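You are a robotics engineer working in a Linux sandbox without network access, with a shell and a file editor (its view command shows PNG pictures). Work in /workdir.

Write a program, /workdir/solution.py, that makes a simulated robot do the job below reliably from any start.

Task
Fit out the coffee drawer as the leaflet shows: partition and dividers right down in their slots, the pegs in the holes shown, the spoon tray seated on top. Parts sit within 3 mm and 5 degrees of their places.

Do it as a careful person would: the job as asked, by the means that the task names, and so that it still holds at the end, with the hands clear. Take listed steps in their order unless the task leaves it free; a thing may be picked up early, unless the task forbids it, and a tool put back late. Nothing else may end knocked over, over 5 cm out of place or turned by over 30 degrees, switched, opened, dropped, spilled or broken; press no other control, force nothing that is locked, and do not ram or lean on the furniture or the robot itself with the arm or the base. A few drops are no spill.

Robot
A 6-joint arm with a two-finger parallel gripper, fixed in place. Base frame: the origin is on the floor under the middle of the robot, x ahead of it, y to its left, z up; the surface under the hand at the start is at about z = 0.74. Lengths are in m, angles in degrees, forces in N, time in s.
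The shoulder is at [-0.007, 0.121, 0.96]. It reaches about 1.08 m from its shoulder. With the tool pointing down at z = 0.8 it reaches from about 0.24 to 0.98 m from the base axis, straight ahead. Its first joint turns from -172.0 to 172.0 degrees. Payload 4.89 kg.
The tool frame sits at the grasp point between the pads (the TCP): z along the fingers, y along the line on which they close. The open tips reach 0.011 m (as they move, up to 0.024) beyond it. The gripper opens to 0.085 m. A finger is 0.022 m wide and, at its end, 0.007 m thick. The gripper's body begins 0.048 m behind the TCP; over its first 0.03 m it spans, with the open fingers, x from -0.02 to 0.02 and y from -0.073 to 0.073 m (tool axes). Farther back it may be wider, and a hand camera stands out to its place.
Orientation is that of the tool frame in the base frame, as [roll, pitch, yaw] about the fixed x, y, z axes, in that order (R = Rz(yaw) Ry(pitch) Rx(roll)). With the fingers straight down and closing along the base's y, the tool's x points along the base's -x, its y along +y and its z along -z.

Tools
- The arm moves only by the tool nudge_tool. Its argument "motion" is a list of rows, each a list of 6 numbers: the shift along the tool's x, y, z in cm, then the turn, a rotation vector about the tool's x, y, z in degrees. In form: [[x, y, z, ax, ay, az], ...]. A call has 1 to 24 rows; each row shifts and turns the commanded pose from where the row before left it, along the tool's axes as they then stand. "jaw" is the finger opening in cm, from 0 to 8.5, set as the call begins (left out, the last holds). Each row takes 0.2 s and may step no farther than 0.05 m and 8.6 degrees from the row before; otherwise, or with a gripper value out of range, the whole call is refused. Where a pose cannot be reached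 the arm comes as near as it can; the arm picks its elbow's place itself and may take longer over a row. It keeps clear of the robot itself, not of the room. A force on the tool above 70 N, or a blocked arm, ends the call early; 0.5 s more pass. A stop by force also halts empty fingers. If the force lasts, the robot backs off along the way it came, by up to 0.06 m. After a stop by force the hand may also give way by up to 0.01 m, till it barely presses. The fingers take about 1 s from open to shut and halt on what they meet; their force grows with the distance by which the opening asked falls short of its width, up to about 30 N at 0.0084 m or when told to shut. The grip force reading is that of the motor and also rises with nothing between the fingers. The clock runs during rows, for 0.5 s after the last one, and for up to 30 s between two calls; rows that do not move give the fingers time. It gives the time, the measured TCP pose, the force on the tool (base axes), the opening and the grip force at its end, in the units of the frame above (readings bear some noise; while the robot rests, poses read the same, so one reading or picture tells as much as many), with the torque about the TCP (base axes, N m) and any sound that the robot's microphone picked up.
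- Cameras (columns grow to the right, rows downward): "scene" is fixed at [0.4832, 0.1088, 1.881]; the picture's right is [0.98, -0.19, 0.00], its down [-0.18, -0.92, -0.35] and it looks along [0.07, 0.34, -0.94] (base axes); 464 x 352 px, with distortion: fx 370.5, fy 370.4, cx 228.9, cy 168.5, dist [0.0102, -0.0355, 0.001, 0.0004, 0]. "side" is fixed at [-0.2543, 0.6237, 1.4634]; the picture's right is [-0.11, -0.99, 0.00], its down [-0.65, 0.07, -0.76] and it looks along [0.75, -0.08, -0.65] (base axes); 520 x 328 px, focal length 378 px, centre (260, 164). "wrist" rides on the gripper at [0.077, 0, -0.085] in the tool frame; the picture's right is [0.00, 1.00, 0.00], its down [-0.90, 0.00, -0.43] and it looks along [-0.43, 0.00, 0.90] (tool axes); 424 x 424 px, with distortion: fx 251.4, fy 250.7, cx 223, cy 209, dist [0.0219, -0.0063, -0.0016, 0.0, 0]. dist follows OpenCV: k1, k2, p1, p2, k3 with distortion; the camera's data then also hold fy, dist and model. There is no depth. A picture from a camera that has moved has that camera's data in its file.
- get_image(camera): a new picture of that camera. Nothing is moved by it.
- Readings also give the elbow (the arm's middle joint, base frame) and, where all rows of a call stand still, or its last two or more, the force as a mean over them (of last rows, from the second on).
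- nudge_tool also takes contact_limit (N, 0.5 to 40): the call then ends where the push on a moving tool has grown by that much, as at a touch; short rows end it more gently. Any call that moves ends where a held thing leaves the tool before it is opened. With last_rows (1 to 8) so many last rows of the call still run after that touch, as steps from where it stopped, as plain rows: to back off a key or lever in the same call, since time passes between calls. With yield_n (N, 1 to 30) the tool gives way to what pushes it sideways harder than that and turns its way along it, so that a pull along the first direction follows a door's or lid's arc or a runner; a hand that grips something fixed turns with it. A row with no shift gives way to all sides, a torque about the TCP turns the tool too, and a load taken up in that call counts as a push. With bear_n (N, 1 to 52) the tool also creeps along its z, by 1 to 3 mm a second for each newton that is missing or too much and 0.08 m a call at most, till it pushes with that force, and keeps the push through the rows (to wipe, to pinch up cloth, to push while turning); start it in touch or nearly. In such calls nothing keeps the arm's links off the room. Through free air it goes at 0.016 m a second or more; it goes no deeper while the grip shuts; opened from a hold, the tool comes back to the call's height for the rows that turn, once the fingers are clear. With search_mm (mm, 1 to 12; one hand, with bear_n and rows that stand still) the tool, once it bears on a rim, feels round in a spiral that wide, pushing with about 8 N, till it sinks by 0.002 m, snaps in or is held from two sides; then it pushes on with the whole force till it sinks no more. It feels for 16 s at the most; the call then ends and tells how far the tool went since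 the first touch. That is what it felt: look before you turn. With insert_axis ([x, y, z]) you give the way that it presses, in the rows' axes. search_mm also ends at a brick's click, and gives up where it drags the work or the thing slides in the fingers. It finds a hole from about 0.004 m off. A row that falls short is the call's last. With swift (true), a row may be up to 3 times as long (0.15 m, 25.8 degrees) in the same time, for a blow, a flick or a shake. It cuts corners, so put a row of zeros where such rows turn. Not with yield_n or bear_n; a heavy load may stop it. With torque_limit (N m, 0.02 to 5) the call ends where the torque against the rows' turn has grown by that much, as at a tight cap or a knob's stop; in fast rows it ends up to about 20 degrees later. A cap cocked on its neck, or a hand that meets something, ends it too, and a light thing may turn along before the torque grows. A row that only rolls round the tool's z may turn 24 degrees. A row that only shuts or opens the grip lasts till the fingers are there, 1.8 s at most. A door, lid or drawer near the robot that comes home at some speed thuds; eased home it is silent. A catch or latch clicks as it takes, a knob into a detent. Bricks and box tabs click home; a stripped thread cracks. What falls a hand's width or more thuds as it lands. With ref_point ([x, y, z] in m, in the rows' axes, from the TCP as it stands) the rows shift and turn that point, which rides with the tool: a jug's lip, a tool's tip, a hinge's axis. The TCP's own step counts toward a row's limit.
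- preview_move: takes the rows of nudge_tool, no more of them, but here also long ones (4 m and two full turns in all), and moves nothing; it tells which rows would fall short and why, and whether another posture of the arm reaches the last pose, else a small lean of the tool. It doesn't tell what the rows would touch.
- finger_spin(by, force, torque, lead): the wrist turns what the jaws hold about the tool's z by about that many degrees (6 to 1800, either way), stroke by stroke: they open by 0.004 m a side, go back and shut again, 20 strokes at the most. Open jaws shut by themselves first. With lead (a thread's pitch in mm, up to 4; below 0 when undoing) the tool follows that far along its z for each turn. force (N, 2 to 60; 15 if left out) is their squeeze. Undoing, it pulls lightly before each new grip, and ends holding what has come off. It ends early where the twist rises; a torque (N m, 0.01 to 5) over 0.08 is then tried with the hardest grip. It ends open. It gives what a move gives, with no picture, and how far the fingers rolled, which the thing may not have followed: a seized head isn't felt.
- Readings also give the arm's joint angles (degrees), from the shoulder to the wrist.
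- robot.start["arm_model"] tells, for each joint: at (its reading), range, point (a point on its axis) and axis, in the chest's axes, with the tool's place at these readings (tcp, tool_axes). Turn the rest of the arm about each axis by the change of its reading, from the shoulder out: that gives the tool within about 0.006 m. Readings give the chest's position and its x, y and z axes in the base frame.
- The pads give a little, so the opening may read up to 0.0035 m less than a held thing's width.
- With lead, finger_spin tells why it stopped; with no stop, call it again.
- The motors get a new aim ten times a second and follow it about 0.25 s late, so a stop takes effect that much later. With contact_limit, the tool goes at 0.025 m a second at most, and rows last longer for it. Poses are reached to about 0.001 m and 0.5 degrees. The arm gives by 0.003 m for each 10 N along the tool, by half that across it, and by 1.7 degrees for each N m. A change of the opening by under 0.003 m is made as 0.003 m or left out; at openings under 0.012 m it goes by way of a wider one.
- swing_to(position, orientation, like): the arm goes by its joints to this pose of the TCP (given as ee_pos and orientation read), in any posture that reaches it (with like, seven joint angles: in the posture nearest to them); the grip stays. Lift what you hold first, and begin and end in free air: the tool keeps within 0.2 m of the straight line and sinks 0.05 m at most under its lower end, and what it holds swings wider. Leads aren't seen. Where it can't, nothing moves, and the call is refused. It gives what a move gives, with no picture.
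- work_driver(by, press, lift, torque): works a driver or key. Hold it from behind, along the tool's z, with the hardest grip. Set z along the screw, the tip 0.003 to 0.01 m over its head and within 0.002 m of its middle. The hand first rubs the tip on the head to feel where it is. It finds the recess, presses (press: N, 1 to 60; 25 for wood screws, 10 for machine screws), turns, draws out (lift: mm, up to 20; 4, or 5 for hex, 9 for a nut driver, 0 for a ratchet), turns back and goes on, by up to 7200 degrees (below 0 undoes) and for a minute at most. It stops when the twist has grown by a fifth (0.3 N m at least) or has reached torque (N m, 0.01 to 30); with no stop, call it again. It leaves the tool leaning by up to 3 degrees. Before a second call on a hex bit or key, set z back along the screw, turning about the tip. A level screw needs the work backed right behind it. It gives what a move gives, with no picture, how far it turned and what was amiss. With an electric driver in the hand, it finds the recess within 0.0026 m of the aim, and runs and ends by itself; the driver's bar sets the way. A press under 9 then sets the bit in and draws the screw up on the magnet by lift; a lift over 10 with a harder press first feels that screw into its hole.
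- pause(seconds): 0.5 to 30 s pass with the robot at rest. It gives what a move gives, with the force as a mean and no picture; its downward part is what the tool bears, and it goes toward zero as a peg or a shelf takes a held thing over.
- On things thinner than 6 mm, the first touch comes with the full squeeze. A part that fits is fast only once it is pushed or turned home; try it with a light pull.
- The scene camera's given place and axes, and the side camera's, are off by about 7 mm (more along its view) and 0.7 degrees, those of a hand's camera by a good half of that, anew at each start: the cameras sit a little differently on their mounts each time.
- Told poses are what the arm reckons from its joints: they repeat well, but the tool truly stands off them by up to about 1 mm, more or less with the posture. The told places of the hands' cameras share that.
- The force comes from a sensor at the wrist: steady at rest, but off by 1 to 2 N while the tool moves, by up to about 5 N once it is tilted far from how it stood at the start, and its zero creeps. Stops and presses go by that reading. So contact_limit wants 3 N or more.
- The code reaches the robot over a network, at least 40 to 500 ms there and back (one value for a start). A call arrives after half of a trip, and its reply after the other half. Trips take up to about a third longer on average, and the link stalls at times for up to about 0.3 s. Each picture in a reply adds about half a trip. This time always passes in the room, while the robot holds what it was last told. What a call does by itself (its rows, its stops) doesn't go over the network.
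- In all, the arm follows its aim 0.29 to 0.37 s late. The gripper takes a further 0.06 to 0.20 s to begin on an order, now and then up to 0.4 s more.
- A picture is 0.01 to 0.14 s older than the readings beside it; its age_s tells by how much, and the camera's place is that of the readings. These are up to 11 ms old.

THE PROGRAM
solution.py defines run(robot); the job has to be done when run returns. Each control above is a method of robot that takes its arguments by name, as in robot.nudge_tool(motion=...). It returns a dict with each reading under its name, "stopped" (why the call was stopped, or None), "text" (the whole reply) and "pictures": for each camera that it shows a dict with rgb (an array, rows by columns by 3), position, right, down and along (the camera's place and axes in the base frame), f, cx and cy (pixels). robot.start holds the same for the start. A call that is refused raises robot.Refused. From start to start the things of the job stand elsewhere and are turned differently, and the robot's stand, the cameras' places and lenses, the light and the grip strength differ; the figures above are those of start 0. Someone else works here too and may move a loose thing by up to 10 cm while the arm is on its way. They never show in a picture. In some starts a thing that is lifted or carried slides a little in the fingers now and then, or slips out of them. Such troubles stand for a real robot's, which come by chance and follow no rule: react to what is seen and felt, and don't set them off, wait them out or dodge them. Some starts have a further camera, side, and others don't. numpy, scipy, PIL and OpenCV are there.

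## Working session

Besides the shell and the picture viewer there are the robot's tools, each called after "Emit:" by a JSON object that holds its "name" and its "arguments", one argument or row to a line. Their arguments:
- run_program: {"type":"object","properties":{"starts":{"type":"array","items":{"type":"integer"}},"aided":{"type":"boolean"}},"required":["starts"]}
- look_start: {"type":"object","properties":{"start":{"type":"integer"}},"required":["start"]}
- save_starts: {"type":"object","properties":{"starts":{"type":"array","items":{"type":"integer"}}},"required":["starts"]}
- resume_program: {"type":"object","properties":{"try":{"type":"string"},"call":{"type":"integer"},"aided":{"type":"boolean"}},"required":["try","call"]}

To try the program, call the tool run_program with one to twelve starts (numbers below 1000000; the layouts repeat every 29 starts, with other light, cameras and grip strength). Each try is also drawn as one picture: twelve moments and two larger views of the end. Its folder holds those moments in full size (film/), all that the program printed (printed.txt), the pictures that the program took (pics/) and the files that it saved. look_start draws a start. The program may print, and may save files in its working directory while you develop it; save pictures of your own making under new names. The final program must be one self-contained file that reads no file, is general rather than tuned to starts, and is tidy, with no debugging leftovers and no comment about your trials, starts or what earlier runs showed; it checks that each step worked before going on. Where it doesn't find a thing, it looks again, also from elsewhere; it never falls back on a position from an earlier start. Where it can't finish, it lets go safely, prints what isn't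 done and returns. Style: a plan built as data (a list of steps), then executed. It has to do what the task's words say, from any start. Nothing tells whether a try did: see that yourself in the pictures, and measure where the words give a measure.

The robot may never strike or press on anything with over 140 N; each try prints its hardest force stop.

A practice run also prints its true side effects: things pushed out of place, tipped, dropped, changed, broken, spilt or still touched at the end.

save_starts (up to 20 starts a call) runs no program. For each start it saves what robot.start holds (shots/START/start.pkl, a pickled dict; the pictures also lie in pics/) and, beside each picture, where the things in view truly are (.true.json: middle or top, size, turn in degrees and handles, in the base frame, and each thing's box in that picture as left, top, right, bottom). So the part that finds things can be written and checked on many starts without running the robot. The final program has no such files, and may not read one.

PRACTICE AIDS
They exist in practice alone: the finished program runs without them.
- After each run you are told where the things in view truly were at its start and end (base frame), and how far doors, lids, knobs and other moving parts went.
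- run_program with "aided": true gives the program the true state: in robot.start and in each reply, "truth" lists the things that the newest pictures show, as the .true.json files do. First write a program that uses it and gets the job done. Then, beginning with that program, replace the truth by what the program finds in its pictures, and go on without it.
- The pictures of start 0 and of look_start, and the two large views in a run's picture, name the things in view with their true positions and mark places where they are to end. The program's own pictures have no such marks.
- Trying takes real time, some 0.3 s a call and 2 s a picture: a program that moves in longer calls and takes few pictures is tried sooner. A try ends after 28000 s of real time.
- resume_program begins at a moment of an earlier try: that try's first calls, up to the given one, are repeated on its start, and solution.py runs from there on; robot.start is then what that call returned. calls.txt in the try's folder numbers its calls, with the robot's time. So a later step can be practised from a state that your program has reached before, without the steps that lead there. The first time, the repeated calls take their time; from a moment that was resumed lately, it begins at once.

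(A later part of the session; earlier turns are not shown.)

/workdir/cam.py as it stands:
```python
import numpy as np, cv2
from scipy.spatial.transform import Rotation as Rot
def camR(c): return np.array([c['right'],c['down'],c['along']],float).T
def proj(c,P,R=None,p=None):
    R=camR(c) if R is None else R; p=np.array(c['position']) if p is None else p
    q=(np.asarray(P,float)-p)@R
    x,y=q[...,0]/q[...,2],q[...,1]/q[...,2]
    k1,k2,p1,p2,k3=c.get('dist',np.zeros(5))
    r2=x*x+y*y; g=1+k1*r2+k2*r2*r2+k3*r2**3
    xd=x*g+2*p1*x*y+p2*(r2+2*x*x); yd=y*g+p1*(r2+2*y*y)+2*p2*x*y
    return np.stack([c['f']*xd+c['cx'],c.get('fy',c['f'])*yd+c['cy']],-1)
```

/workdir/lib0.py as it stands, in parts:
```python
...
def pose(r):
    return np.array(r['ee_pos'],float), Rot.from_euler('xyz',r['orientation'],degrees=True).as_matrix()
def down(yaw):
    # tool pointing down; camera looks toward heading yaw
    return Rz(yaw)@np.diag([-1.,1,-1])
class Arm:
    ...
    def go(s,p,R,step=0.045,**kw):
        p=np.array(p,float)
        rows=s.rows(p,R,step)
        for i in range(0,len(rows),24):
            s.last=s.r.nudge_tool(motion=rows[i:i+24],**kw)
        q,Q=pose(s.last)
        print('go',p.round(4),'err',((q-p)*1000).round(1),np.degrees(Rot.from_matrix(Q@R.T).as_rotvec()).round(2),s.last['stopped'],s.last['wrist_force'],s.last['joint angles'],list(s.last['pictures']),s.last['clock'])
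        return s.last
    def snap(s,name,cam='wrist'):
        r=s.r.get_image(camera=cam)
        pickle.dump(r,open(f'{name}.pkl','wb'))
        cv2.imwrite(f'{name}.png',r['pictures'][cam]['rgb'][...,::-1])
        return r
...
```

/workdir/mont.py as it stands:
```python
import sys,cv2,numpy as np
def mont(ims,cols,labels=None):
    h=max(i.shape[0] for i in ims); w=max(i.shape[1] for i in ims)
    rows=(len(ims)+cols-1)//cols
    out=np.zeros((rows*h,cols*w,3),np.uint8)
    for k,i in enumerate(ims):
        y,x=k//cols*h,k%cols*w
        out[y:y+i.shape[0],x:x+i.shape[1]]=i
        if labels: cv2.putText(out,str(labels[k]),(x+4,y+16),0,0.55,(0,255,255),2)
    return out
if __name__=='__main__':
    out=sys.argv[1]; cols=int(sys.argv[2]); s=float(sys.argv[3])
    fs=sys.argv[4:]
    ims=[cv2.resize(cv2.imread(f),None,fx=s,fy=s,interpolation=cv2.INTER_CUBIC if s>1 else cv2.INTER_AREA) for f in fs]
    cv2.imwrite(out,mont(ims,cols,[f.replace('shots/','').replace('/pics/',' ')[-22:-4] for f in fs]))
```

```bash
cd /workdir/runs/005_start22; cut -c1-200 printed.txt | tail -42; python3 ../../mont.py ../../v/a.png 6 0.7 v??.png jaw*.png
```

```text
go [ 0.6567 -0.2335  1.0706] err [-0.5 -0.3  0.4] [ 0.4  -0.09  0.1 ] None [-0.5, 0.1, 0.5] [-33.6, 18.9, 0.0, 78.3, 97.0, 89.6, -34.7] [] 2.5
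go [ 0.679  -0.2331  0.9222] err [ 0.  -1.2  0.1] [-0.4   0.19  0.1 ] None [-0.3, 0.0, 0.0] [-32.2, 27.5, 0.0, 88.6, 116.2, 90.4, -33.3] [] 4.1
go [ 0.6637 -0.2083  0.9519] err [0.4 0.2 0.1] [-0.14 -0.14 -0.3 ] None [-0.3, -0.1, -0.1] [-31.1, 22.8, 0.0, 90.9, 114.0, 90.1, -76.8] [] 6.1
go [ 0.6384 -0.1984  0.9519] err [-0.4  0.3 -0. ] [-0.1 -0.   0.1] None [-0.2, -0.5, 0.0] [-31.5, 19.4, 0.0, 95.8, 115.2, 90.1, -122.6] [] 8.1
go [ 0.6402 -0.299   0.9439] err [-0.1 -0.5 -1. ] [ 0.2   0.18 -0.3 ] None [1.3, -0.2, 0.7] [-46.6, 34.5, 0.0, 73.2, 84.4, 70.2, -141.4] [] 9.8
go [ 0.5738 -0.235   0.9439] err [-0.3 -0.2  0.7] [ 0.09 -0.1   0.35] None [1.1, -1.4, -0.5] [-48.3, 7.3, 0.0, 124.7, 152.6, 67.5, -45.5] [] 13.0
go [ 0.738  -0.2321  0.9282] err [ 0.2 -0.1 -0.2] [ 0.  -0.2 -0.1] None [-1.4, -0.2, 0.2] [-26.6, 45.3, 0.0, 55.3, 83.0, 99.0, -26.1] [] 15.2
go [ 0.6646 -0.2585  0.9519] err [-0.5 -0.8  0.5] [-0.22  0.21 -0.3 ] None [-0.5, -0.3, -0.1] [-34.9, 25.3, 0.0, 87.1, 112.4, 90.3, 9.4] [] 17.4
go [ 0.6397 -0.2693  0.9519] err [ 0.3  0.6 -0.5] [ 0.  -0.2  0.4] None [-0.5, 0.5, 0.3] [-37.0, 22.9, 0.0, 90.9, 114.0, 89.8, 51.5] [] 19.4
go [ 0.6379 -0.1686  0.9439] err [0.1 0.5 1.2] [ 0.  -0.   0.1] None [-1.6, 0.0, -0.7] [-18.1, 19.6, 0.0, 105.4, 135.7, 118.1, 68.1] [] 21.0
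go [ 0.6112 -0.2506  0.9717] err [-0.3 -0.5 -0.2] [ 0.12  0.19 -0.1 ] None [-0.4, 0.1, -0.1] [-37.3, 17.7, 0.0, 94.9, 112.4, 90.0, 111.9] [] 23.6
go [ 0.6394 -0.2515  1.0706] err [-0.3  0.4  0. ] [-0.2 -0.1  0. ] None [-0.1, -0.2, -0.6] [-35.6, 17.5, 0.0, 80.3, 98.0, 90.1, 53.4] [] 26.0
go [ 0.6789 -0.0831  0.9717] err [0.4 0.5 0.7] [-0.1  0.2  0. ] None [-0.6, -0.5, 0.4] [-19.9, 20.1, 0.0, 91.5, 111.5, 90.1, -20.9] [] 29.2
go [ 0.7661 -0.0516  0.9098] err [-0.5  0.2  0.5] [0.39 0.01 0.07] None [-0.3, -0.4, 0.2] [-16.2, 30.2, 0.0, 89.6, 129.2, 86.7, -16.9] [] 30.6
go [ 0.7671 -0.1116  0.9098] err [0.7 0.2 0.4] [ 0.01 -0.3  -0.  ] None [0.2, -0.1, -0.4] [-21.0, 31.2, 0.0, 88.1, 128.9, 86.2, -21.7] [] 31.8
go [ 0.7682 -0.1716  0.9098] err [-0.4 -0.7 -0.2] [ 0.19  0.3  -0.07] None [0.6, 0.0, -0.1] [-25.8, 32.9, 0.0, 85.0, 126.5, 85.5, -26.3] [] 33.0
go [ 0.5968 -0.1745  0.8983] err [ 0.3  0.7 -0.7] [-0.19 -0.4   0.02] None [0.1, -0.1, -0.1] [-30.5, 19.2, 0.0, 104.2, 119.6, 92.6, -31.4] [] 34.6
go [ 0.5953 -0.0846  0.8983] err [-0.4  0.2 -0.2] [-0.11  0.4  -0.09] None [-0.5, 0.1, 0.3] [-22.3, 16.8, 0.0, 107.1, 119.0, 92.2, -23.1] [] 35.8
go [0.5744 0.0317 0.9008] err [-0.1  0.1  0.3] [-0.1  -0.2  -0.03] None [0.4, -0.6, 0.5] [-16.2, 11.0, 0.0, 115.4, 123.7, 80.5, -107.4] [] 39.0
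go [0.6744 0.0334 0.9008] err [ 0.3 -0.4 -0.5] [-0.1 -0.  -0.1] None [-0.1, -0.1, 0.4] [-13.4, 23.3, 0.0, 98.6, 119.5, 80.4, -104.5] [] 40.4
go [ 0.6257 -0.0403  0.9168] err [ 0.7 -0.4  0.5] [ 0.   -0.15 -0.03] None [2.0, -0.8, 1.0] [-31.9, 22.6, 0.0, 99.5, 97.7, 57.2, -130.3] [] 42.0
go [ 0.6746 -0.1132  0.9251] err [-0.2  0.3 -0.7] [0.35 0.11 0.05] None [1.8, -0.7, -0.3] [-31.8, 20.1, 0.0, 126.5, 186.4, 67.3, -24.3] [] 45.2
go [ 0.6594 -0.1134  1.0117] err [-0.6  0.1  0.5] [-0.1 -0.  -0. ] None [0.1, 0.0, 0.0] [-23.3, 16.3, 0.0, 90.5, 106.9, 90.1, -24.3] [] 47.2
Traceback (most recent call last):
  File "solution.py", line 66, in run
    rd('0')
    ~~^^^^^
  File "solution.py", line 64, in rd
    r=robot.get_image(camera='wrist'); p,R=pose(r); c=r['pictures']['wrist']
                                           ~~~~^^^
  File "solution.py", line 6, in pose
    return np.array(r['ee_pos'],float), Rot.from_euler('xyz',r['orientation'],degrees=True).as_matrix()
                    ~^^^^^^^^^^
KeyError: 'ee_pos'[ WARN:0@0.119] global loadsave.cpp:275 findDecoder imread_('jaw*.png'): can't open/read file: check file path/integrity
Traceback (most recent call last):
  File "/workdir/runs/005_start22/../../mont.py", line 14, in <module>
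    ims=[cv2.resize(cv2.imread(f),None,fx=s,fy=s,interpolation=cv2.INTER_CUBIC if s>1 else cv2.INTER_AREA) for f in fs]
         ~~~~~~~~~~^^^^^^^^^^^^^^^^^^^^^^^^^^^^^^^^^^^^^^^^^^^^^^^^^^^^^^^^^^^^^^^^^^^^^^^^^^^^^^^^^^^^^^^
cv2.error: OpenCV(4.12.0) /io/opencv/modules/imgproc/src/resize.cpp:4208: error: (-215:Assertion failed) !ssize.empty() in function 'resize'
```

```bash
cd /workdir; cat >> lib0.py <<'E'
_log=open('log.txt','w')
def print(*a):
    _log.write(' '.join(str(x) for x in a)+'\n'); _log.flush()
def Ry(a): return Rot.from_rotvec([0,np.radians(a),0]).as_matrix()
def Rx(a): return Rot.from_rotvec([np.radians(a),0,0]).as_matrix()
E
sed -i "s/^_log=open('log.txt','w')/_log=open('log.txt','a')/" lib0.py
cat > body.py <<'E'
def run(robot):
    a=Arm(robot)
    tr=robot.start['truth']
    a.go([0.45,-0.1,0.95],down(0))
    def rd(tag,r):
        p,R=pose(r); c=robot.get_image(camera='wrist')['pictures']['wrist']
        print(tag,r['ee_pos'],r['orientation'],c['position'],c['along'],c['right'],r['wrist_force'])
    rd('0',a.last)
    for i in range(3):
        rd('zero',robot.nudge_tool(motion=[[0]*6]))
    for i in range(5):
        rd('x.3',robot.nudge_tool(motion=[[0.03,0,0,0,0,0]]))
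    for i in range(5):
        rd('-x.3',robot.nudge_tool(motion=[[-0.03,0,0,0,0,0]]))
    for i in range(2):
        rd('y+',robot.nudge_tool(motion=[[0,4,0,0,0,0]]*3))
        rd('pause',robot.pause(seconds=1))
        rd('y-',robot.nudge_tool(motion=[[0,-4,0,0,0,0]]*3))
        rd('zero',robot.nudge_tool(motion=[[0]*6]*2))
    print(robot.preview_move(motion=[[0,0,5,0,0,0]]))
    print(robot.preview_move(motion=[[-60,0,5,0,0,0]]))
    for j in (6,4,2.5,1.5,0.6,0):
        r=robot.nudge_tool(motion=[[0]*6],jaw=j); print(r['clock'],r['finger_gap'],r['grip_force']); a.snap(f'jaw{j}')
    a.last=r
    a.go([0.45,-0.1,0.78],down(0))
    r=robot.nudge_tool(motion=[[0,0,0.3,0,0,0]]*12,contact_limit=4); print(r['text'])
    rd('zero',robot.nudge_tool(motion=[[0]*6]*2))
    rd('up1',robot.nudge_tool(motion=[[0,0,-0.1,0,0,0]]))
    rd('up1',robot.nudge_tool(motion=[[0,0,-0.1,0,0,0]]))
    rd('up1',robot.nudge_tool(motion=[[0,0,-0.1,0,0,0]]))
    r=robot.nudge_tool(motion=[[0,0,0,0,0,0]]*5,bear_n=8); print(r['text'])
    r=robot.nudge_tool(motion=[[0,0,0,0,0,0]]*2); print(r['text'])
    r=robot.nudge_tool(motion=[[0,0,-3,0,0,0]]); print(r['text'])
E
cat lib0.py body.py > solution.py
```

```text
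(no output)
```

Emit:
{"name": "run_program", "arguments": {
  "starts": [22],
  "aided": true
}}

```text
start 22: the program ran to its end; ended at 47 s after 71 calls; force stops 0; side effects: none; picture: runs/006_start22/film.png
truly, at the start (base frame, m): coffee drawer middle [0.628, -0.174, 0.793], turned -89.0 degrees; drawer partition middle [0.668, 0.141, 0.781], turned -10.0 degrees; long divider middle [0.674, 0.176, 0.771], turned -10.0 degrees; long divider middle [0.68, 0.212, 0.771], turned -10.0 degrees; cross divider middle [0.686, 0.247, 0.771], turned -10.0 degrees; cross divider middle [0.692, 0.282, 0.771], turned -10.0 degrees; cross divider middle [0.699, 0.318, 0.771], turned -10.0 degrees; saucer peg middle [0.543, -0.501, 0.774], turned 103.0 degrees; saucer peg middle [0.638, -0.509, 0.774], turned -12.0 degrees; saucer peg middle [0.701, -0.486, 0.774], turned 102.0 degrees; saucer peg middle [0.781, -0.492, 0.751], turned -2.0 degrees; spoon tray middle [0.746, -0.627, 0.754], turned -8.0 degrees; slotted divider holder middle [0.683, 0.229, 0.75], turned -100.0 degrees
truly, at the end (base frame, m): coffee drawer middle [0.628, -0.174, 0.793], turned -89.0 degrees; drawer partition middle [0.668, 0.141, 0.781], turned -10.0 degrees; long divider middle [0.674, 0.176, 0.771], turned -10.0 degrees; long divider middle [0.68, 0.212, 0.771], turned -10.0 degrees; cross divider middle [0.686, 0.247, 0.771], turned -10.0 degrees; cross divider middle [0.692, 0.282, 0.771], turned -10.0 degrees; cross divider middle [0.699, 0.318, 0.771], turned -10.0 degrees; saucer peg middle [0.543, -0.501, 0.774], turned 103.0 degrees; saucer peg middle [0.638, -0.509, 0.774], turned -12.0 degrees; saucer peg middle [0.701, -0.486, 0.774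], turned 102.0 degrees; saucer peg middle [0.781, -0.492, 0.751], turned -2.0 degrees; spoon tray middle [0.746, -0.627, 0.754], turned -8.0 degrees; slotted divider holder middle [0.683, 0.229, 0.75], turned -100.0 degrees; drilled peg block middle [0.719, -0.43, 0.75], turned -86.0 degrees
```

```bash
cd /workdir/runs/006_start22; grep -v -e '^chest' -e '^elbow' -e '^joint' log.txt| cut -c1-600; python3 ../../mont.py ../../v/a.png 6 0.7 ../005*/v??.png jaw*.png
```

```text
go [ 0.45 -0.1   0.95] err [-0.5 -0.4 -0.4] [ 0.2 -0.1  0. ] None [-0.5, -0.1, 0.2] [-34.0, -8.8, 0.0, 127.5, 118.7, 89.8, -34.0] [] 2.3
0 [0.4495, -0.1004, 0.9496] [179.8, 0.1, 180.0] [ 0.3722 -0.1012  1.0344] [ 4.306e-01  5.000e-04 -9.026e-01] [0.0017 1.     0.0014] [-0.5, -0.1, 0.2]
zero [0.4498, -0.1001, 0.9499] [-180.0, 0.0, 180.0] [ 0.3727 -0.1005  1.0349] [ 0.4298 -0.0022 -0.9029] [ 0.0021  1.     -0.0013] [-0.1, 0.3, -0.2]
zero [0.4498, -0.1001, 0.9499] [-180.0, 0.0, 180.0] [ 0.3727 -0.1005  1.0349] [ 0.4298 -0.0022 -0.9029] [ 0.0021  1.     -0.0013] [0.0, 0.0, 0.0]
zero [0.4498, -0.1001, 0.9499] [-180.0, 0.0, 180.0] [ 0.3727 -0.1005  1.0349] [ 0.4298 -0.0021 -0.9029] [ 0.0021  1.     -0.0013] [-0.1, 0.4, -0.2]
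x.3 [0.4498, -0.1001, 0.9499] [-180.0, 0.0, 180.0] [ 0.3727 -0.1005  1.0349] [ 0.4298 -0.0022 -0.9029] [ 0.0021  1.     -0.0013] [-0.1, 0.6, -0.3]
x.3 [0.4498, -0.1001, 0.9499] [-180.0, 0.0, 180.0] [ 0.3727 -0.1005  1.0349] [ 0.4298 -0.0021 -0.9029] [ 0.0021  1.     -0.0013] [-0.2, 0.4, 0.0]
x.3 [0.4489, -0.1005, 0.95] [-180.0, 0.0, 180.0] [ 0.3717 -0.1008  1.035 ] [ 0.4299 -0.0017 -0.9029] [ 1.8e-03  1.0e+00 -9.0e-04] [-0.2, 0.5, -0.3]
x.3 [0.4489, -0.1005, 0.95] [-180.0, 0.0, 180.0] [ 0.3717 -0.1008  1.035 ] [ 0.4298 -0.0017 -0.9029] [ 0.0018  1.     -0.001 ] [0.0, 0.2, -0.2]
x.3 [0.4489, -0.1005, 0.95] [-180.0, 0.0, 180.0] [ 0.3717 -0.1008  1.035 ] [ 0.4298 -0.0017 -0.9029] [ 0.0018  1.     -0.001 ] [-0.4, 0.4, -0.3]
-x.3 [0.4489, -0.1005, 0.95] [-180.0, 0.0, 180.0] [ 0.3717 -0.1008  1.035 ] [ 0.4298 -0.0017 -0.9029] [ 0.0018  1.     -0.001 ] [0.1, 0.6, -0.4]
-x.3 [0.4489, -0.1005, 0.95] [-180.0, 0.0, 180.0] [ 0.3717 -0.1008  1.035 ] [ 0.4298 -0.0017 -0.9029] [ 0.0018  1.     -0.001 ] [-0.5, 0.4, -0.3]
-x.3 [0.4489, -0.1005, 0.95] [-180.0, 0.0, 180.0] [ 0.3717 -0.1008  1.035 ] [ 0.4298 -0.0017 -0.9029] [ 0.0018  1.     -0.001 ] [-0.1, 0.6, -0.3]
-x.3 [0.4498, -0.1002, 0.9498] [-180.0, 0.0, 180.0] [ 0.3725 -0.1003  1.035 ] [ 0.4297 -0.0019 -0.9029] [ 0.0017  1.     -0.0013] [-0.3, 0.2, 0.1]
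-x.3 [0.4498, -0.1002, 0.9498] [-180.0, 0.0, 180.0] [ 0.3725 -0.1003  1.035 ] [ 0.4297 -0.0018 -0.9029] [ 0.0018  1.     -0.0012] [-0.2, 0.2, 0.2]
y+ [0.4497, 0.0201, 0.9494] [-179.8, 0.0, 180.0] [0.3727 0.0201 1.0344] [ 0.4292 -0.0042 -0.9032] [ 0.0017  1.     -0.0039] [0.1, -0.5, -0.2]
pause [0.4498, 0.0199, 0.9494] [-180.0, 0.0, 180.0] [0.3727 0.0196 1.0346] [ 0.4297 -0.0018 -0.903 ] [ 0.0017  1.     -0.0013] [-0.2, -0.5, -0.3]
y- [0.4499, -0.1002, 0.9499] [179.8, 0.0, 180.0] [ 0.3728 -0.1007  1.0349] [ 4.300e-01  6.000e-04 -9.028e-01] [0.0018 1.     0.0016] [-0.3, -0.1, 0.1]
zero [0.45, -0.0999, 0.9499] [180.0, 0.0, -180.0] [ 0.3729 -0.1002  1.035 ] [ 0.4295 -0.002  -0.903 ] [ 0.0021  1.     -0.0012] [-0.4, 0.1, -0.1]
y+ [0.4498, 0.0204, 0.9493] [-179.8, 0.0, 180.0] [0.3726 0.0201 1.0345] [ 0.4295 -0.0041 -0.9031] [ 0.0014  1.     -0.0038] [-0.5, -0.2, 0.2]
pause [0.45, 0.0201, 0.9493] [180.0, 0.0, -180.0] [0.3726 0.0196 1.0345] [ 0.4297 -0.0018 -0.9029] [ 0.0017  1.     -0.0012] [-0.2, -0.6, 0.1]
y- [0.4498, -0.1002, 0.9498] [179.8, 0.0, -180.0] [ 0.3727 -0.1006  1.0351] [ 4.299e-01  7.000e-04 -9.029e-01] [0.0018 1.     0.0017] [-0.3, 0.0, 0.3]
zero [0.4498, -0.1, 0.9498] [-180.0, 0.0, -180.0] [ 0.3726 -0.1001  1.0349] [ 0.4298 -0.0018 -0.9029] [ 0.002   1.     -0.0011] [-0.3, 0.2, 0.1]
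{'stopped': None, 'text': 'every row is in reach', 'every row is in reach': '', 'truth': [{'name': 'coffee drawer', 'centre': [0.628, -0.174, 0.793], 'size': [0.41, 0.289, 0.106], 'yaw': -89.0, 'tilt': 0, 'foot_top_z': [0.74, 0.846], 'handles': [[0.492, -0.176, 0.831]]}, {'name': 'drawer partition', 'centre': [0.668, 0.141, 0.781], 'size': [0.216, 0.009, 0.07], 'yaw': -10.0, 'tilt': 0, 'foot_top_z': [0.746, 0.816]}, {'name': 'long divider', 'centre': [0.674, 0.176, 0.771], 'size': [0.216, 0.006, 0.05], 'yaw': -10.0, 'tilt': 0, 'foot_top_z': [0.746, 0.796]}, {'name': 'long divider', 'centre': [
{'stopped': None, 'text': 'would fall short: row 1 (row 1: joint 3 at its end (1 is at the shoulder); short by 0.09 m and 0.0 degrees; no clear posture reaches the last pose from here)', 'would fall short': 'row 1 (row 1: joint 3 at its end (1 is at the shoulder); short by 0.09 m and 0.0 degrees; no clear posture reaches the last pose from here)', 'truth': [{'name': 'coffee drawer', 'centre': [0.628, -0.174, 0.793], 'size': [0.41, 0.289, 0.106], 'yaw': -89.0, 'tilt': 0, 'foot_top_z': [0.74, 0.846], 'handles': [[0.492, -0.176, 0.831]]}, {'name': 'drawer partition', 'centre': [0.668, 0.141, 0.78
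28.2 0.0605 0.1
29.6 0.0405 0.0
31.0 0.0251 0.2
32.4 0.0151 0.1
33.8 0.0065 0.1
35.2 0.0 17.1
go [ 0.45 -0.1   0.78] err [-0.4  0.1  0.1] [ 0.1  0.1 -0. ] None [0.1, -0.2, 0.6] [-33.8, 14.0, 0.0, 139.2, 153.1, 90.0, -33.8] [] 36.8
clock: 38.9
ee_pos: [0.45, -0.1002, 0.7638]
orientation: [-180.0, 0.0, -180.0]
wrist_force: [-0.4, -0.4, 0.8]
moment: [0.05, -0.06, 0.0]
finger_gap: 0.0
grip_force: 17.1
stopped in row 8: the force on the tool changed by as much as was asked; the commanded pose now lies on the row's line, as far along as the tool got
zero [0.45, -0.1002, 0.7638] [-180.0, 0.0, -180.0] [ 0.3727 -0.1003  0.8487] [ 0.4296 -0.0018 -0.903 ] [ 0.0018  1.     -0.0011] [-0.8, -0.1, 1.0]
up1 [0.4497, -0.1, 0.7647] [-180.0, 0.0, -180.0] [ 0.3727 -0.1004  0.8499] [ 0.4295 -0.0016 -0.903 ] [ 1.6e-03  1.0e+00 -9.0e-04] [-0.2, -0.5, 0.6]
up1 [0.4498, -0.1, 0.7658] [-180.0, 0.0, -180.0] [ 0.3729 -0.1003  0.851 ] [ 0.4298 -0.0017 -0.9029] [ 0.0016  1.     -0.0011] [-0.4, -0.4, -0.1]
up1 [0.4498, -0.1001, 0.7669] [-180.0, 0.0, -180.0] [ 0.3728 -0.1005  0.8517] [ 0.4299 -0.0015 -0.9029] [ 1.5e-03  1.0e+00 -9.0e-04] [-0.3, -0.3, -0.6]
clock: 44.8
ee_pos: [0.4498, -0.1001, 0.7638]
orientation: [-180.0, 0.0, -180.0]
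wrist_force: [-1.7, 1.3, 8.9]
mean force: [-1.37, 0.69, 6.75]
moment: [-0.01, 0.0, 0.01]
finger_gap: 0.0
grip_force: 17.2
clock: 45.9
ee_pos: [0.4498, -0.1001, 0.7638]
orientation: [-180.0, 0.0, -180.0]
wrist_force: [-1.6, 1.1, 9.1]
mean force: [-1.73, 1.03, 8.93]
moment: [0.02, 0.03, 0.02]
finger_gap: 0.0
grip_force: 17.6
clock: 46.8
ee_pos: [0.4499, -0.1002, 0.7916]
orientation: [-180.0, 0.0, -180.0]
wrist_force: [0.0, 0.1, -0.1]
moment: [-0.03, 0.0, -0.03]
finger_gap: 0.0
grip_force: 17.1
```

View /workdir/v/a.png

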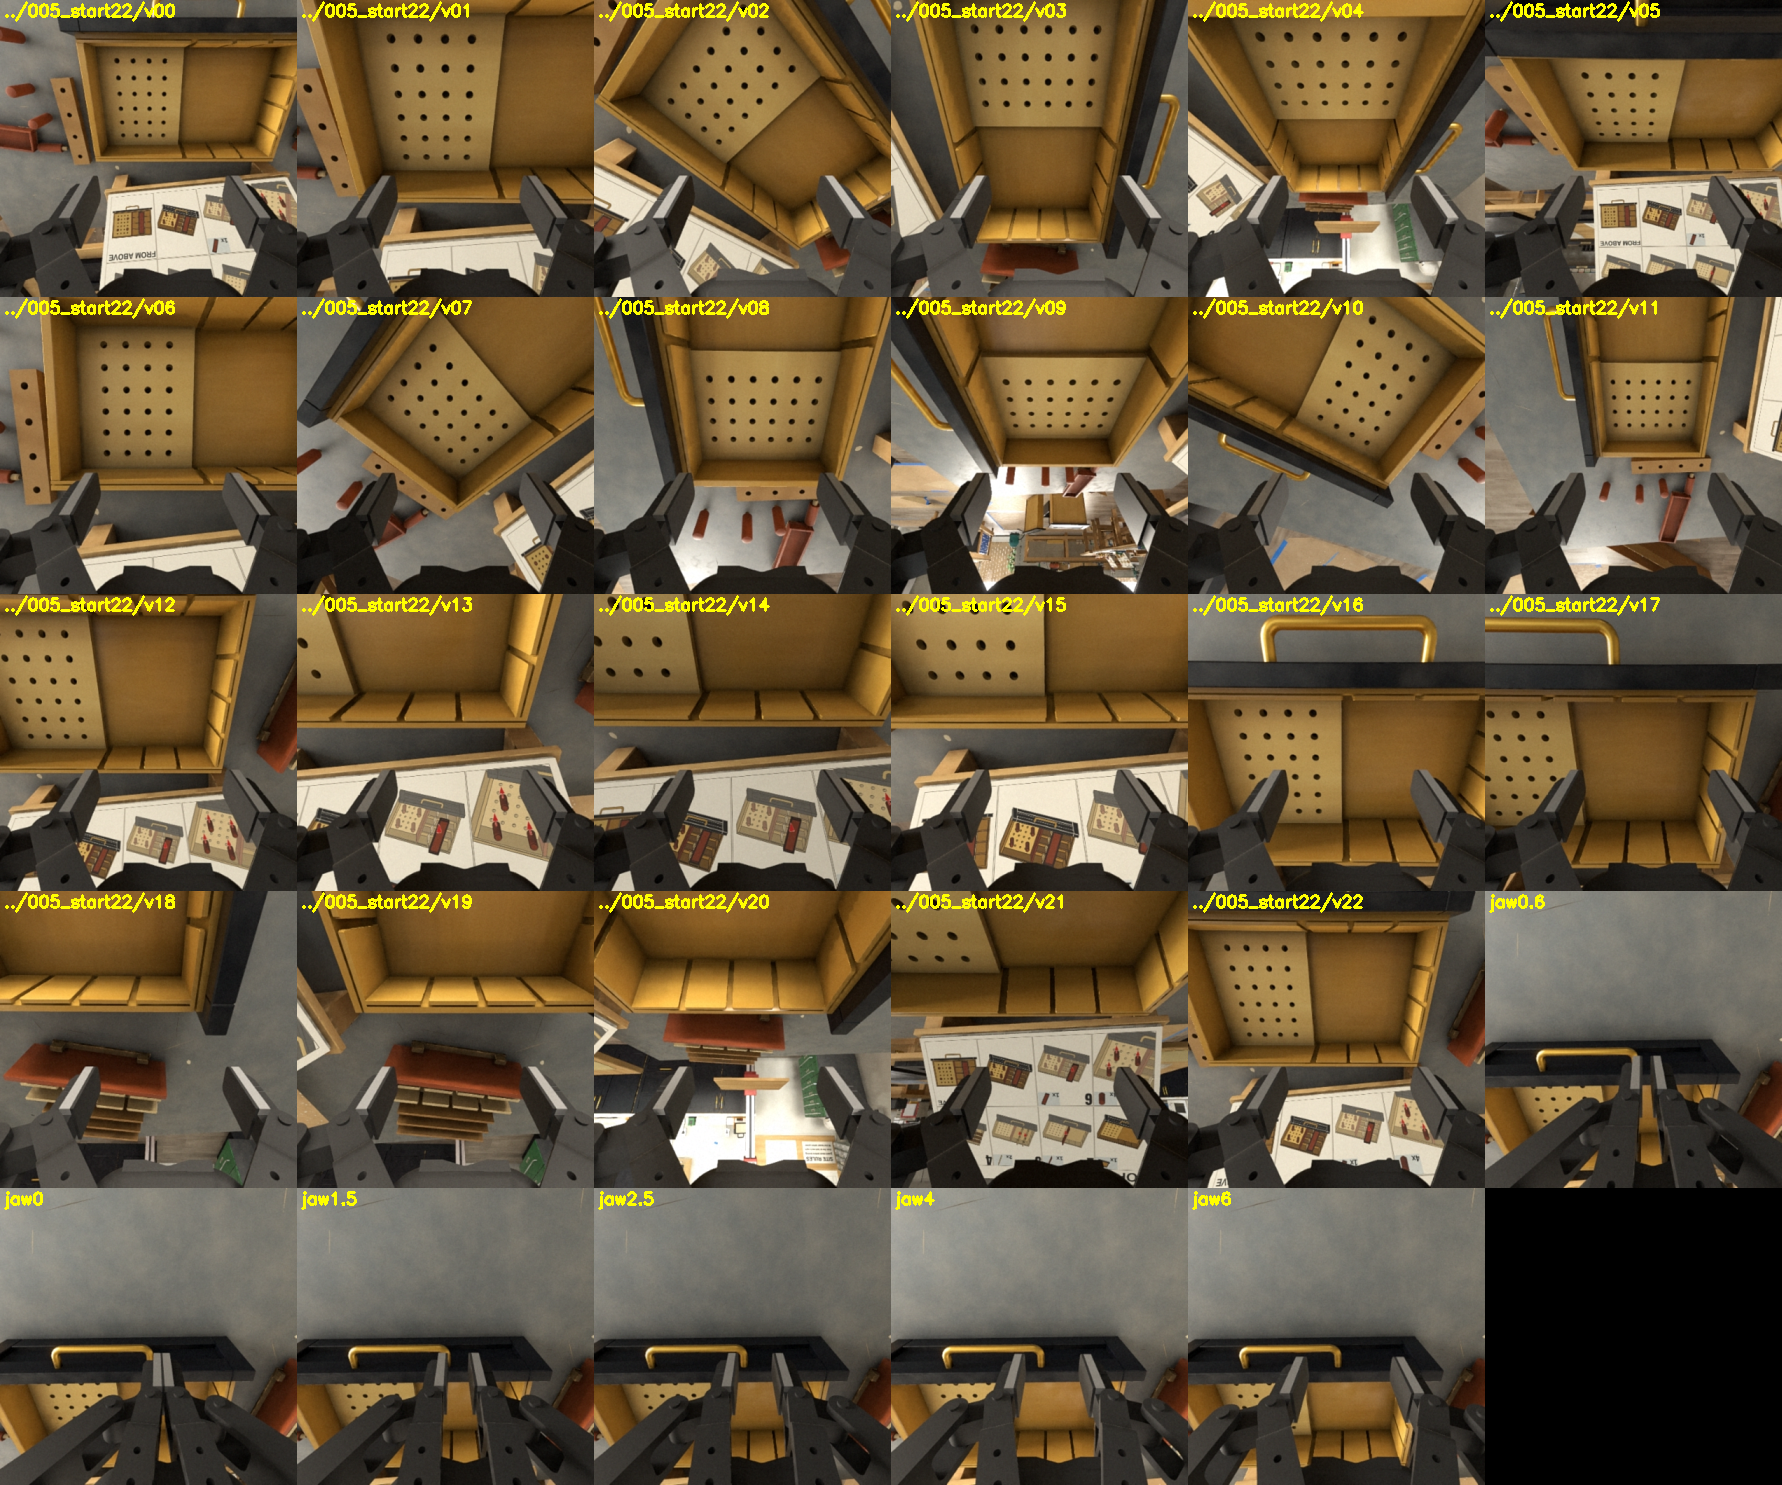

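```bash
cd /workdir
cat > geo1.py <<'E'
import pickle,glob,numpy as np,cv2
from scipy.optimize import least_squares
from scipy.ndimage import map_coordinates as mc
from cam import *
def Rz(a):
    a=np.radians(a); return np.array([[np.cos(a),-np.sin(a),0],[np.sin(a),np.cos(a),0],[0,0,1.]])
V=[pickle.load(open(f,'rb'))['pictures']['wrist'] for f in sorted(glob.glob('runs/005_start22/v??.pkl'))]
def tc(c,d):
    R=camR(c); U,_,Vt=np.linalg.svd(R); R=U@Vt
    return R@Rot.from_rotvec(d[3:6]).as_matrix(), c['position']+R@d[:3]
def blobs(c):
    g=c['rgb'].astype(np.float32)[...,:2].mean(2)
    bg=cv2.morphologyEx(cv2.GaussianBlur(g,(0,0),1),cv2.MORPH_CLOSE,np.ones((25,25)))
    m=(g<0.6*bg).astype(np.uint8)
    n,l,st,ce=cv2.connectedComponentsWithStats(m)
    return np.array([ce[i] for i in range(1,n) if 15<st[i,4]<300 and st[i,4]>0.55*st[i,2]*st[i,3] and max(st[i,2:4])<2.5*min(st[i,2:4])])
I,J=np.meshgrid(np.arange(4)-1.5,np.arange(6)-2.5); I=I.ravel();J=J.ravel()
def grid(x): return np.c_[I*x[10],J*x[11],0*I]@Rz(x[9]).T+x[6:9]
if __name__=='__main__':
    c0=np.array([0.628,-0.174,0])+Rz(-89)@np.array([0.093,0.027,0.759])
    x=np.r_[np.zeros(6),c0,-89,0.032,0.032]
    B=[blobs(c) for c in V]
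    for th in (12,8,4,3):
        M=[]
        for c,b in zip(V,B):
            u=proj(c,grid(x),*tc(c,x))
            if len(b)==0: M.append(([],np.zeros((0,2)))); continue
            d=np.linalg.norm(u[:,None]-b[None],axis=2); k=d.argmin(1); ok=d.min(1)<th
            M.append((np.where(ok)[0],b[k[ok]]))
        f=lambda x:np.concatenate([(proj(c,grid(x)[i],*tc(c,x))-u).ravel() for c,(i,u) in zip(V,M)])
        s=least_squares(f,x,loss='soft_l1',x_scale='jac'); x=s.x
        print(len(s.fun)//2,s.fun.std(),x.round(5))
    # rim edges
    A=np.arange(16)*np.pi/8; U=np.c_[np.cos(A),np.sin(A),0*A]
    x=np.r_[x,0.005,0,0,0]
    for it in range(3):
        M=[]
        for c,(i,_) in zip(V,MM if it else M0 if 0 else [(m) for m in (MI if it else [None])] if 0 else []): pass
        break
    pickle.dump(x,open('x0.pkl','wb'))
E
sed -i '/^    for it in range(3):/,/^        break/d' geo1.py; python3 geo1.py
cat > geo2.py <<'E'
from geo1 import *
x=pickle.load(open('x0.pkl','rb'))
A=np.arange(16)*np.pi/8; U=np.c_[np.cos(A),np.sin(A),0*A]
B=[blobs(c) for c in V]
def pj(c,P,x):
    u=proj(c,P,*tc(c,x)); return u+x[13:15]+(u-[223,209])*x[15]
for free in ([13,14,15],[15],[]):
  x[13:]=0
  for it in range(3):
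    M=[]
    for c,b in zip(V,B):
        g=c['rgb'].astype(float)[...,:2].mean(2)
        G=grid(x); u=pj(c,G,x)
        ok=np.linalg.norm(u[:,None]-b[None],axis=2).min(1)<2 if len(b) else np.zeros(24,bool)
        idx=np.repeat(np.where(ok)[0],16); a=np.tile(np.arange(16),ok.sum())
        P=G[idx]+U[a]*x[12]; T=np.c_[-U[a,1],U[a,0],0*a]
        u=pj(c,P,x); t=pj(c,P+T*1e-4,x)-u; t/=np.linalg.norm(t,axis=1,keepdims=True); n=np.c_[t[:,1],-t[:,0]]
        n*=np.sign(((pj(c,P+U[a]*1e-4,x)-u)*n).sum(1))[:,None]
        s=np.arange(-2,3.01,0.25); S=u[:,None]+n[:,None]*s[None,:,None]
        pr=mc(g,[S[...,1],S[...,0]],order=3,mode='nearest'); gr=np.gradient(pr,axis=1)
        k=gr[:,1:-1].argmax(1)+1; r=np.arange(len(k))
        e=s[k]+0.25*0.5*(gr[r,k-1]-gr[r,k+1])/(gr[r,k-1]-2*gr[r,k]+gr[r,k+1]-1e-9)
        M.append((idx,a,u+n*np.clip(e,-3,3)[:,None],n))
    fr=list(range(13))+free
    def f(y):
        z=x.copy(); z[fr]=y
        return np.concatenate([((pj(c,grid(z)[i]+U[a]*z[12],z)-u)*n).sum(1) for c,(i,a,u,n) in zip(V,M)])
    s=least_squares(f,x[fr],loss='soft_l1',f_scale=0.3,x_scale='jac'); x[fr]=s.x
  print(len(s.fun),np.median(abs(s.fun)),x.round(5).tolist())
  pickle.dump(x,open(f'x{len(free)}f.pkl','wb'))
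  for c,(i,a,u,n) in zip(V,M):
    if len(i):
        r=((pj(c,grid(x)[i]+U[a]*x[12],x)-u)*n).sum(1); print(np.linalg.lstsq(n,r,rcond=None)[0].round(2),end=' ')
  print()
E
python3 geo2.py
```

```text
398 0.20866710383721984 [-4.420000e-03  1.660000e-03 -2.160000e-03  3.330000e-03  5.680000e-03
 -1.060000e-03  6.566600e-01 -2.662100e-01  7.644400e-01 -8.906374e+01
  3.199000e-02  3.201000e-02]
398 0.20866710373473848 [-4.420000e-03  1.660000e-03 -2.160000e-03  3.330000e-03  5.680000e-03
 -1.060000e-03  6.566600e-01 -2.662100e-01  7.644400e-01 -8.906374e+01
  3.199000e-02  3.201000e-02]
398 0.20866710373473848 [-4.420000e-03  1.660000e-03 -2.160000e-03  3.330000e-03  5.680000e-03
 -1.060000e-03  6.566600e-01 -2.662100e-01  7.644400e-01 -8.906374e+01
  3.199000e-02  3.201000e-02]
398 0.20866710373473848 [-4.420000e-03  1.660000e-03 -2.160000e-03  3.330000e-03  5.680000e-03
 -1.060000e-03  6.566600e-01 -2.662100e-01  7.644400e-01 -8.906374e+01
  3.199000e-02  3.201000e-02]
6352 0.1287740886116267 [-0.00446, 0.00135, -0.00204, 0.00319, 0.00423, -0.00164, 0.65663, -0.26618, 0.76456, -89.04513, 0.03201, 0.03201, 0.00488, -0.45625, -0.11229, 0.00045]
[0.23 0.14] [-0.07  0.33] [ 0.11 -0.19] [-0.14 -0.01] [ 0.26 -0.02] [0.18 0.12] [-0.22  0.06] [-0.08 -0.05] [-0.03 -0.1 ] [-0.02 -0.07] [ 0.03 -0.02] [-0.13 -0.04] [0.1  0.01] [-0.22  0.03] [ 0.15 -0.27] [-0.28  0.07] [0.08 0.07] [ 0.02 -0.01] [0.29 0.09] [-0.08 -0.06] 
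6352 0.1306260694164222 [-0.0043, 0.00146, -0.00237, 0.00305, 0.00534, -0.00145, 0.65663, -0.26619, 0.76454, -89.05081, 0.03201, 0.03202, 0.00488, 0.0, 0.0, 0.00115]
[0.28 0.15] [-0.07  0.32] [ 0.11 -0.19] [-0.15  0.  ] [ 0.23 -0.02] [0.2  0.11] [-0.21  0.07] [-0.07 -0.05] [-0.03 -0.1 ] [-0.01 -0.08] [0.03 0.01] [-0.08 -0.02] [ 0.07 -0.  ] [-0.26  0.03] [ 0.12 -0.25] [-0.32  0.1 ] [0.11 0.03] [-0.01 -0.02] [0.26 0.08] [-0.08 -0.07] 
6352 0.1322829418090507 [-0.00435, 0.00143, -0.00214, 0.00288, 0.00555, -0.00145, 0.65664, -0.26619, 0.76455, -89.04948, 0.03201, 0.03202, 0.00488, 0.0, 0.0, 0.0]
[0.27 0.17] [-0.07  0.32] [ 0.11 -0.18] [-0.16 -0.  ] [ 0.22 -0.02] [0.2  0.12] [-0.21  0.07] [-0.07 -0.05] [-0.03 -0.1 ] [-0.01 -0.07] [0.02 0.  ] [-0.1  -0.01] [ 0.08 -0.  ] [-0.3   0.02] [ 0.12 -0.27] [-0.33  0.08] [0.12 0.02] [-0.   -0.03] [0.24 0.07] [-0.06 -0.06] 
```

```bash
cd /workdir; cat > geo3.py <<'E'
from geo1 import *
from mont import mont
x=pickle.load(open('x0f.pkl','rb'))
O=np.r_[x[6:8],0]; RD=Rz(x[9])
def W(P): return np.asarray(P)/1000@RD.T+O
def rect(c,o,u,v,ur,vr,s=6,step=10,gain=1.3):
    uu=np.arange(ur[0],ur[1],1/s); vv=np.arange(vr[1],vr[0],-1/s)
    P=np.array(o)+uu[None,:,None]*np.array(u)+vv[:,None,None]*np.array(v)
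    px=proj(c,W(P),*tc(c,x)).astype(np.float32)
    im=cv2.remap(c['rgb'][...,::-1].copy(),px[...,0],px[...,1],cv2.INTER_CUBIC)
    im=np.clip(im*gain,0,255).astype(np.uint8)
    for t in range(int(np.ceil(ur[0]/step))*step,int(ur[1]),step):
        X=int(round((t-ur[0])*s)); cv2.line(im,(X,0),(X,8),(255,255,0)); cv2.putText(im,str(t),(X-12,20),0,0.35,(255,255,0))
        for r in range(int(np.ceil(vr[0]/step))*step,int(vr[1]),step): im[min(len(vv)-1,int(round((vr[1]-r)*s))),min(X,len(uu)-1)]=(255,255,0)
    for t in range(int(np.ceil(vr[0]/step))*step,int(vr[1]),step):
        Y=int(round((vr[1]-t)*s)); cv2.line(im,(0,Y),(8,Y),(255,255,0)); cv2.putText(im,str(t),(9,Y+4),0,0.35,(255,255,0))
    return im
def ray(c,px):
    K=np.array([[c['f'],0,c['cx']],[0,c['fy'],c['cy']],[0,0,1]])
    n=cv2.undistortPoints(np.array([[px]],float),K,c['dist'])[0,0]
    R,p=tc(c,x); return RD.T@(p-O)*1000, RD.T@R@np.r_[n,1]
if __name__=='__main__':
    for k in (12,13,14,15,16,17,18,19,20,21): print(k,ray(V[k],(200,200))[0].round(0))
    ims=[rect(V[k],(0,104,0),(1,0,0),(0,0,1),(-290,-50),(745,850),s=4) for k in (14,21)]
    ims+=[rect(V[k],(-268,0,0),(0,1,0),(0,0,1),(-120,120),(745,850),s=4) for k in (19,20)]
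    ims+=[rect(V[k],(0,0,826),(1,0,0),(0,1,0),(-290,-50),(-150,-60),s=4) for k in (16,17)]
    ims+=[rect(V[k],(0,0,826),(1,0,0),(0,1,0),(-290,-50),(60,150),s=4) for k in (13,15)]
    cv2.imwrite('v/a.png',mont(ims,2))
E
python3 geo3.py
```

```text
12 [-179.  -51. 1060.]
13 [-208.   22.  983.]
14 [-148.   23.  983.]
15 [-87.  22. 983.]
16 [ -89. -127.  991.]
17 [-178. -127.  993.]
18 [-209.  -74.  974.]
19 [-208.   27.  973.]
20 [-111.  -23.  935.]
21 [-148.  -96.  933.]
```

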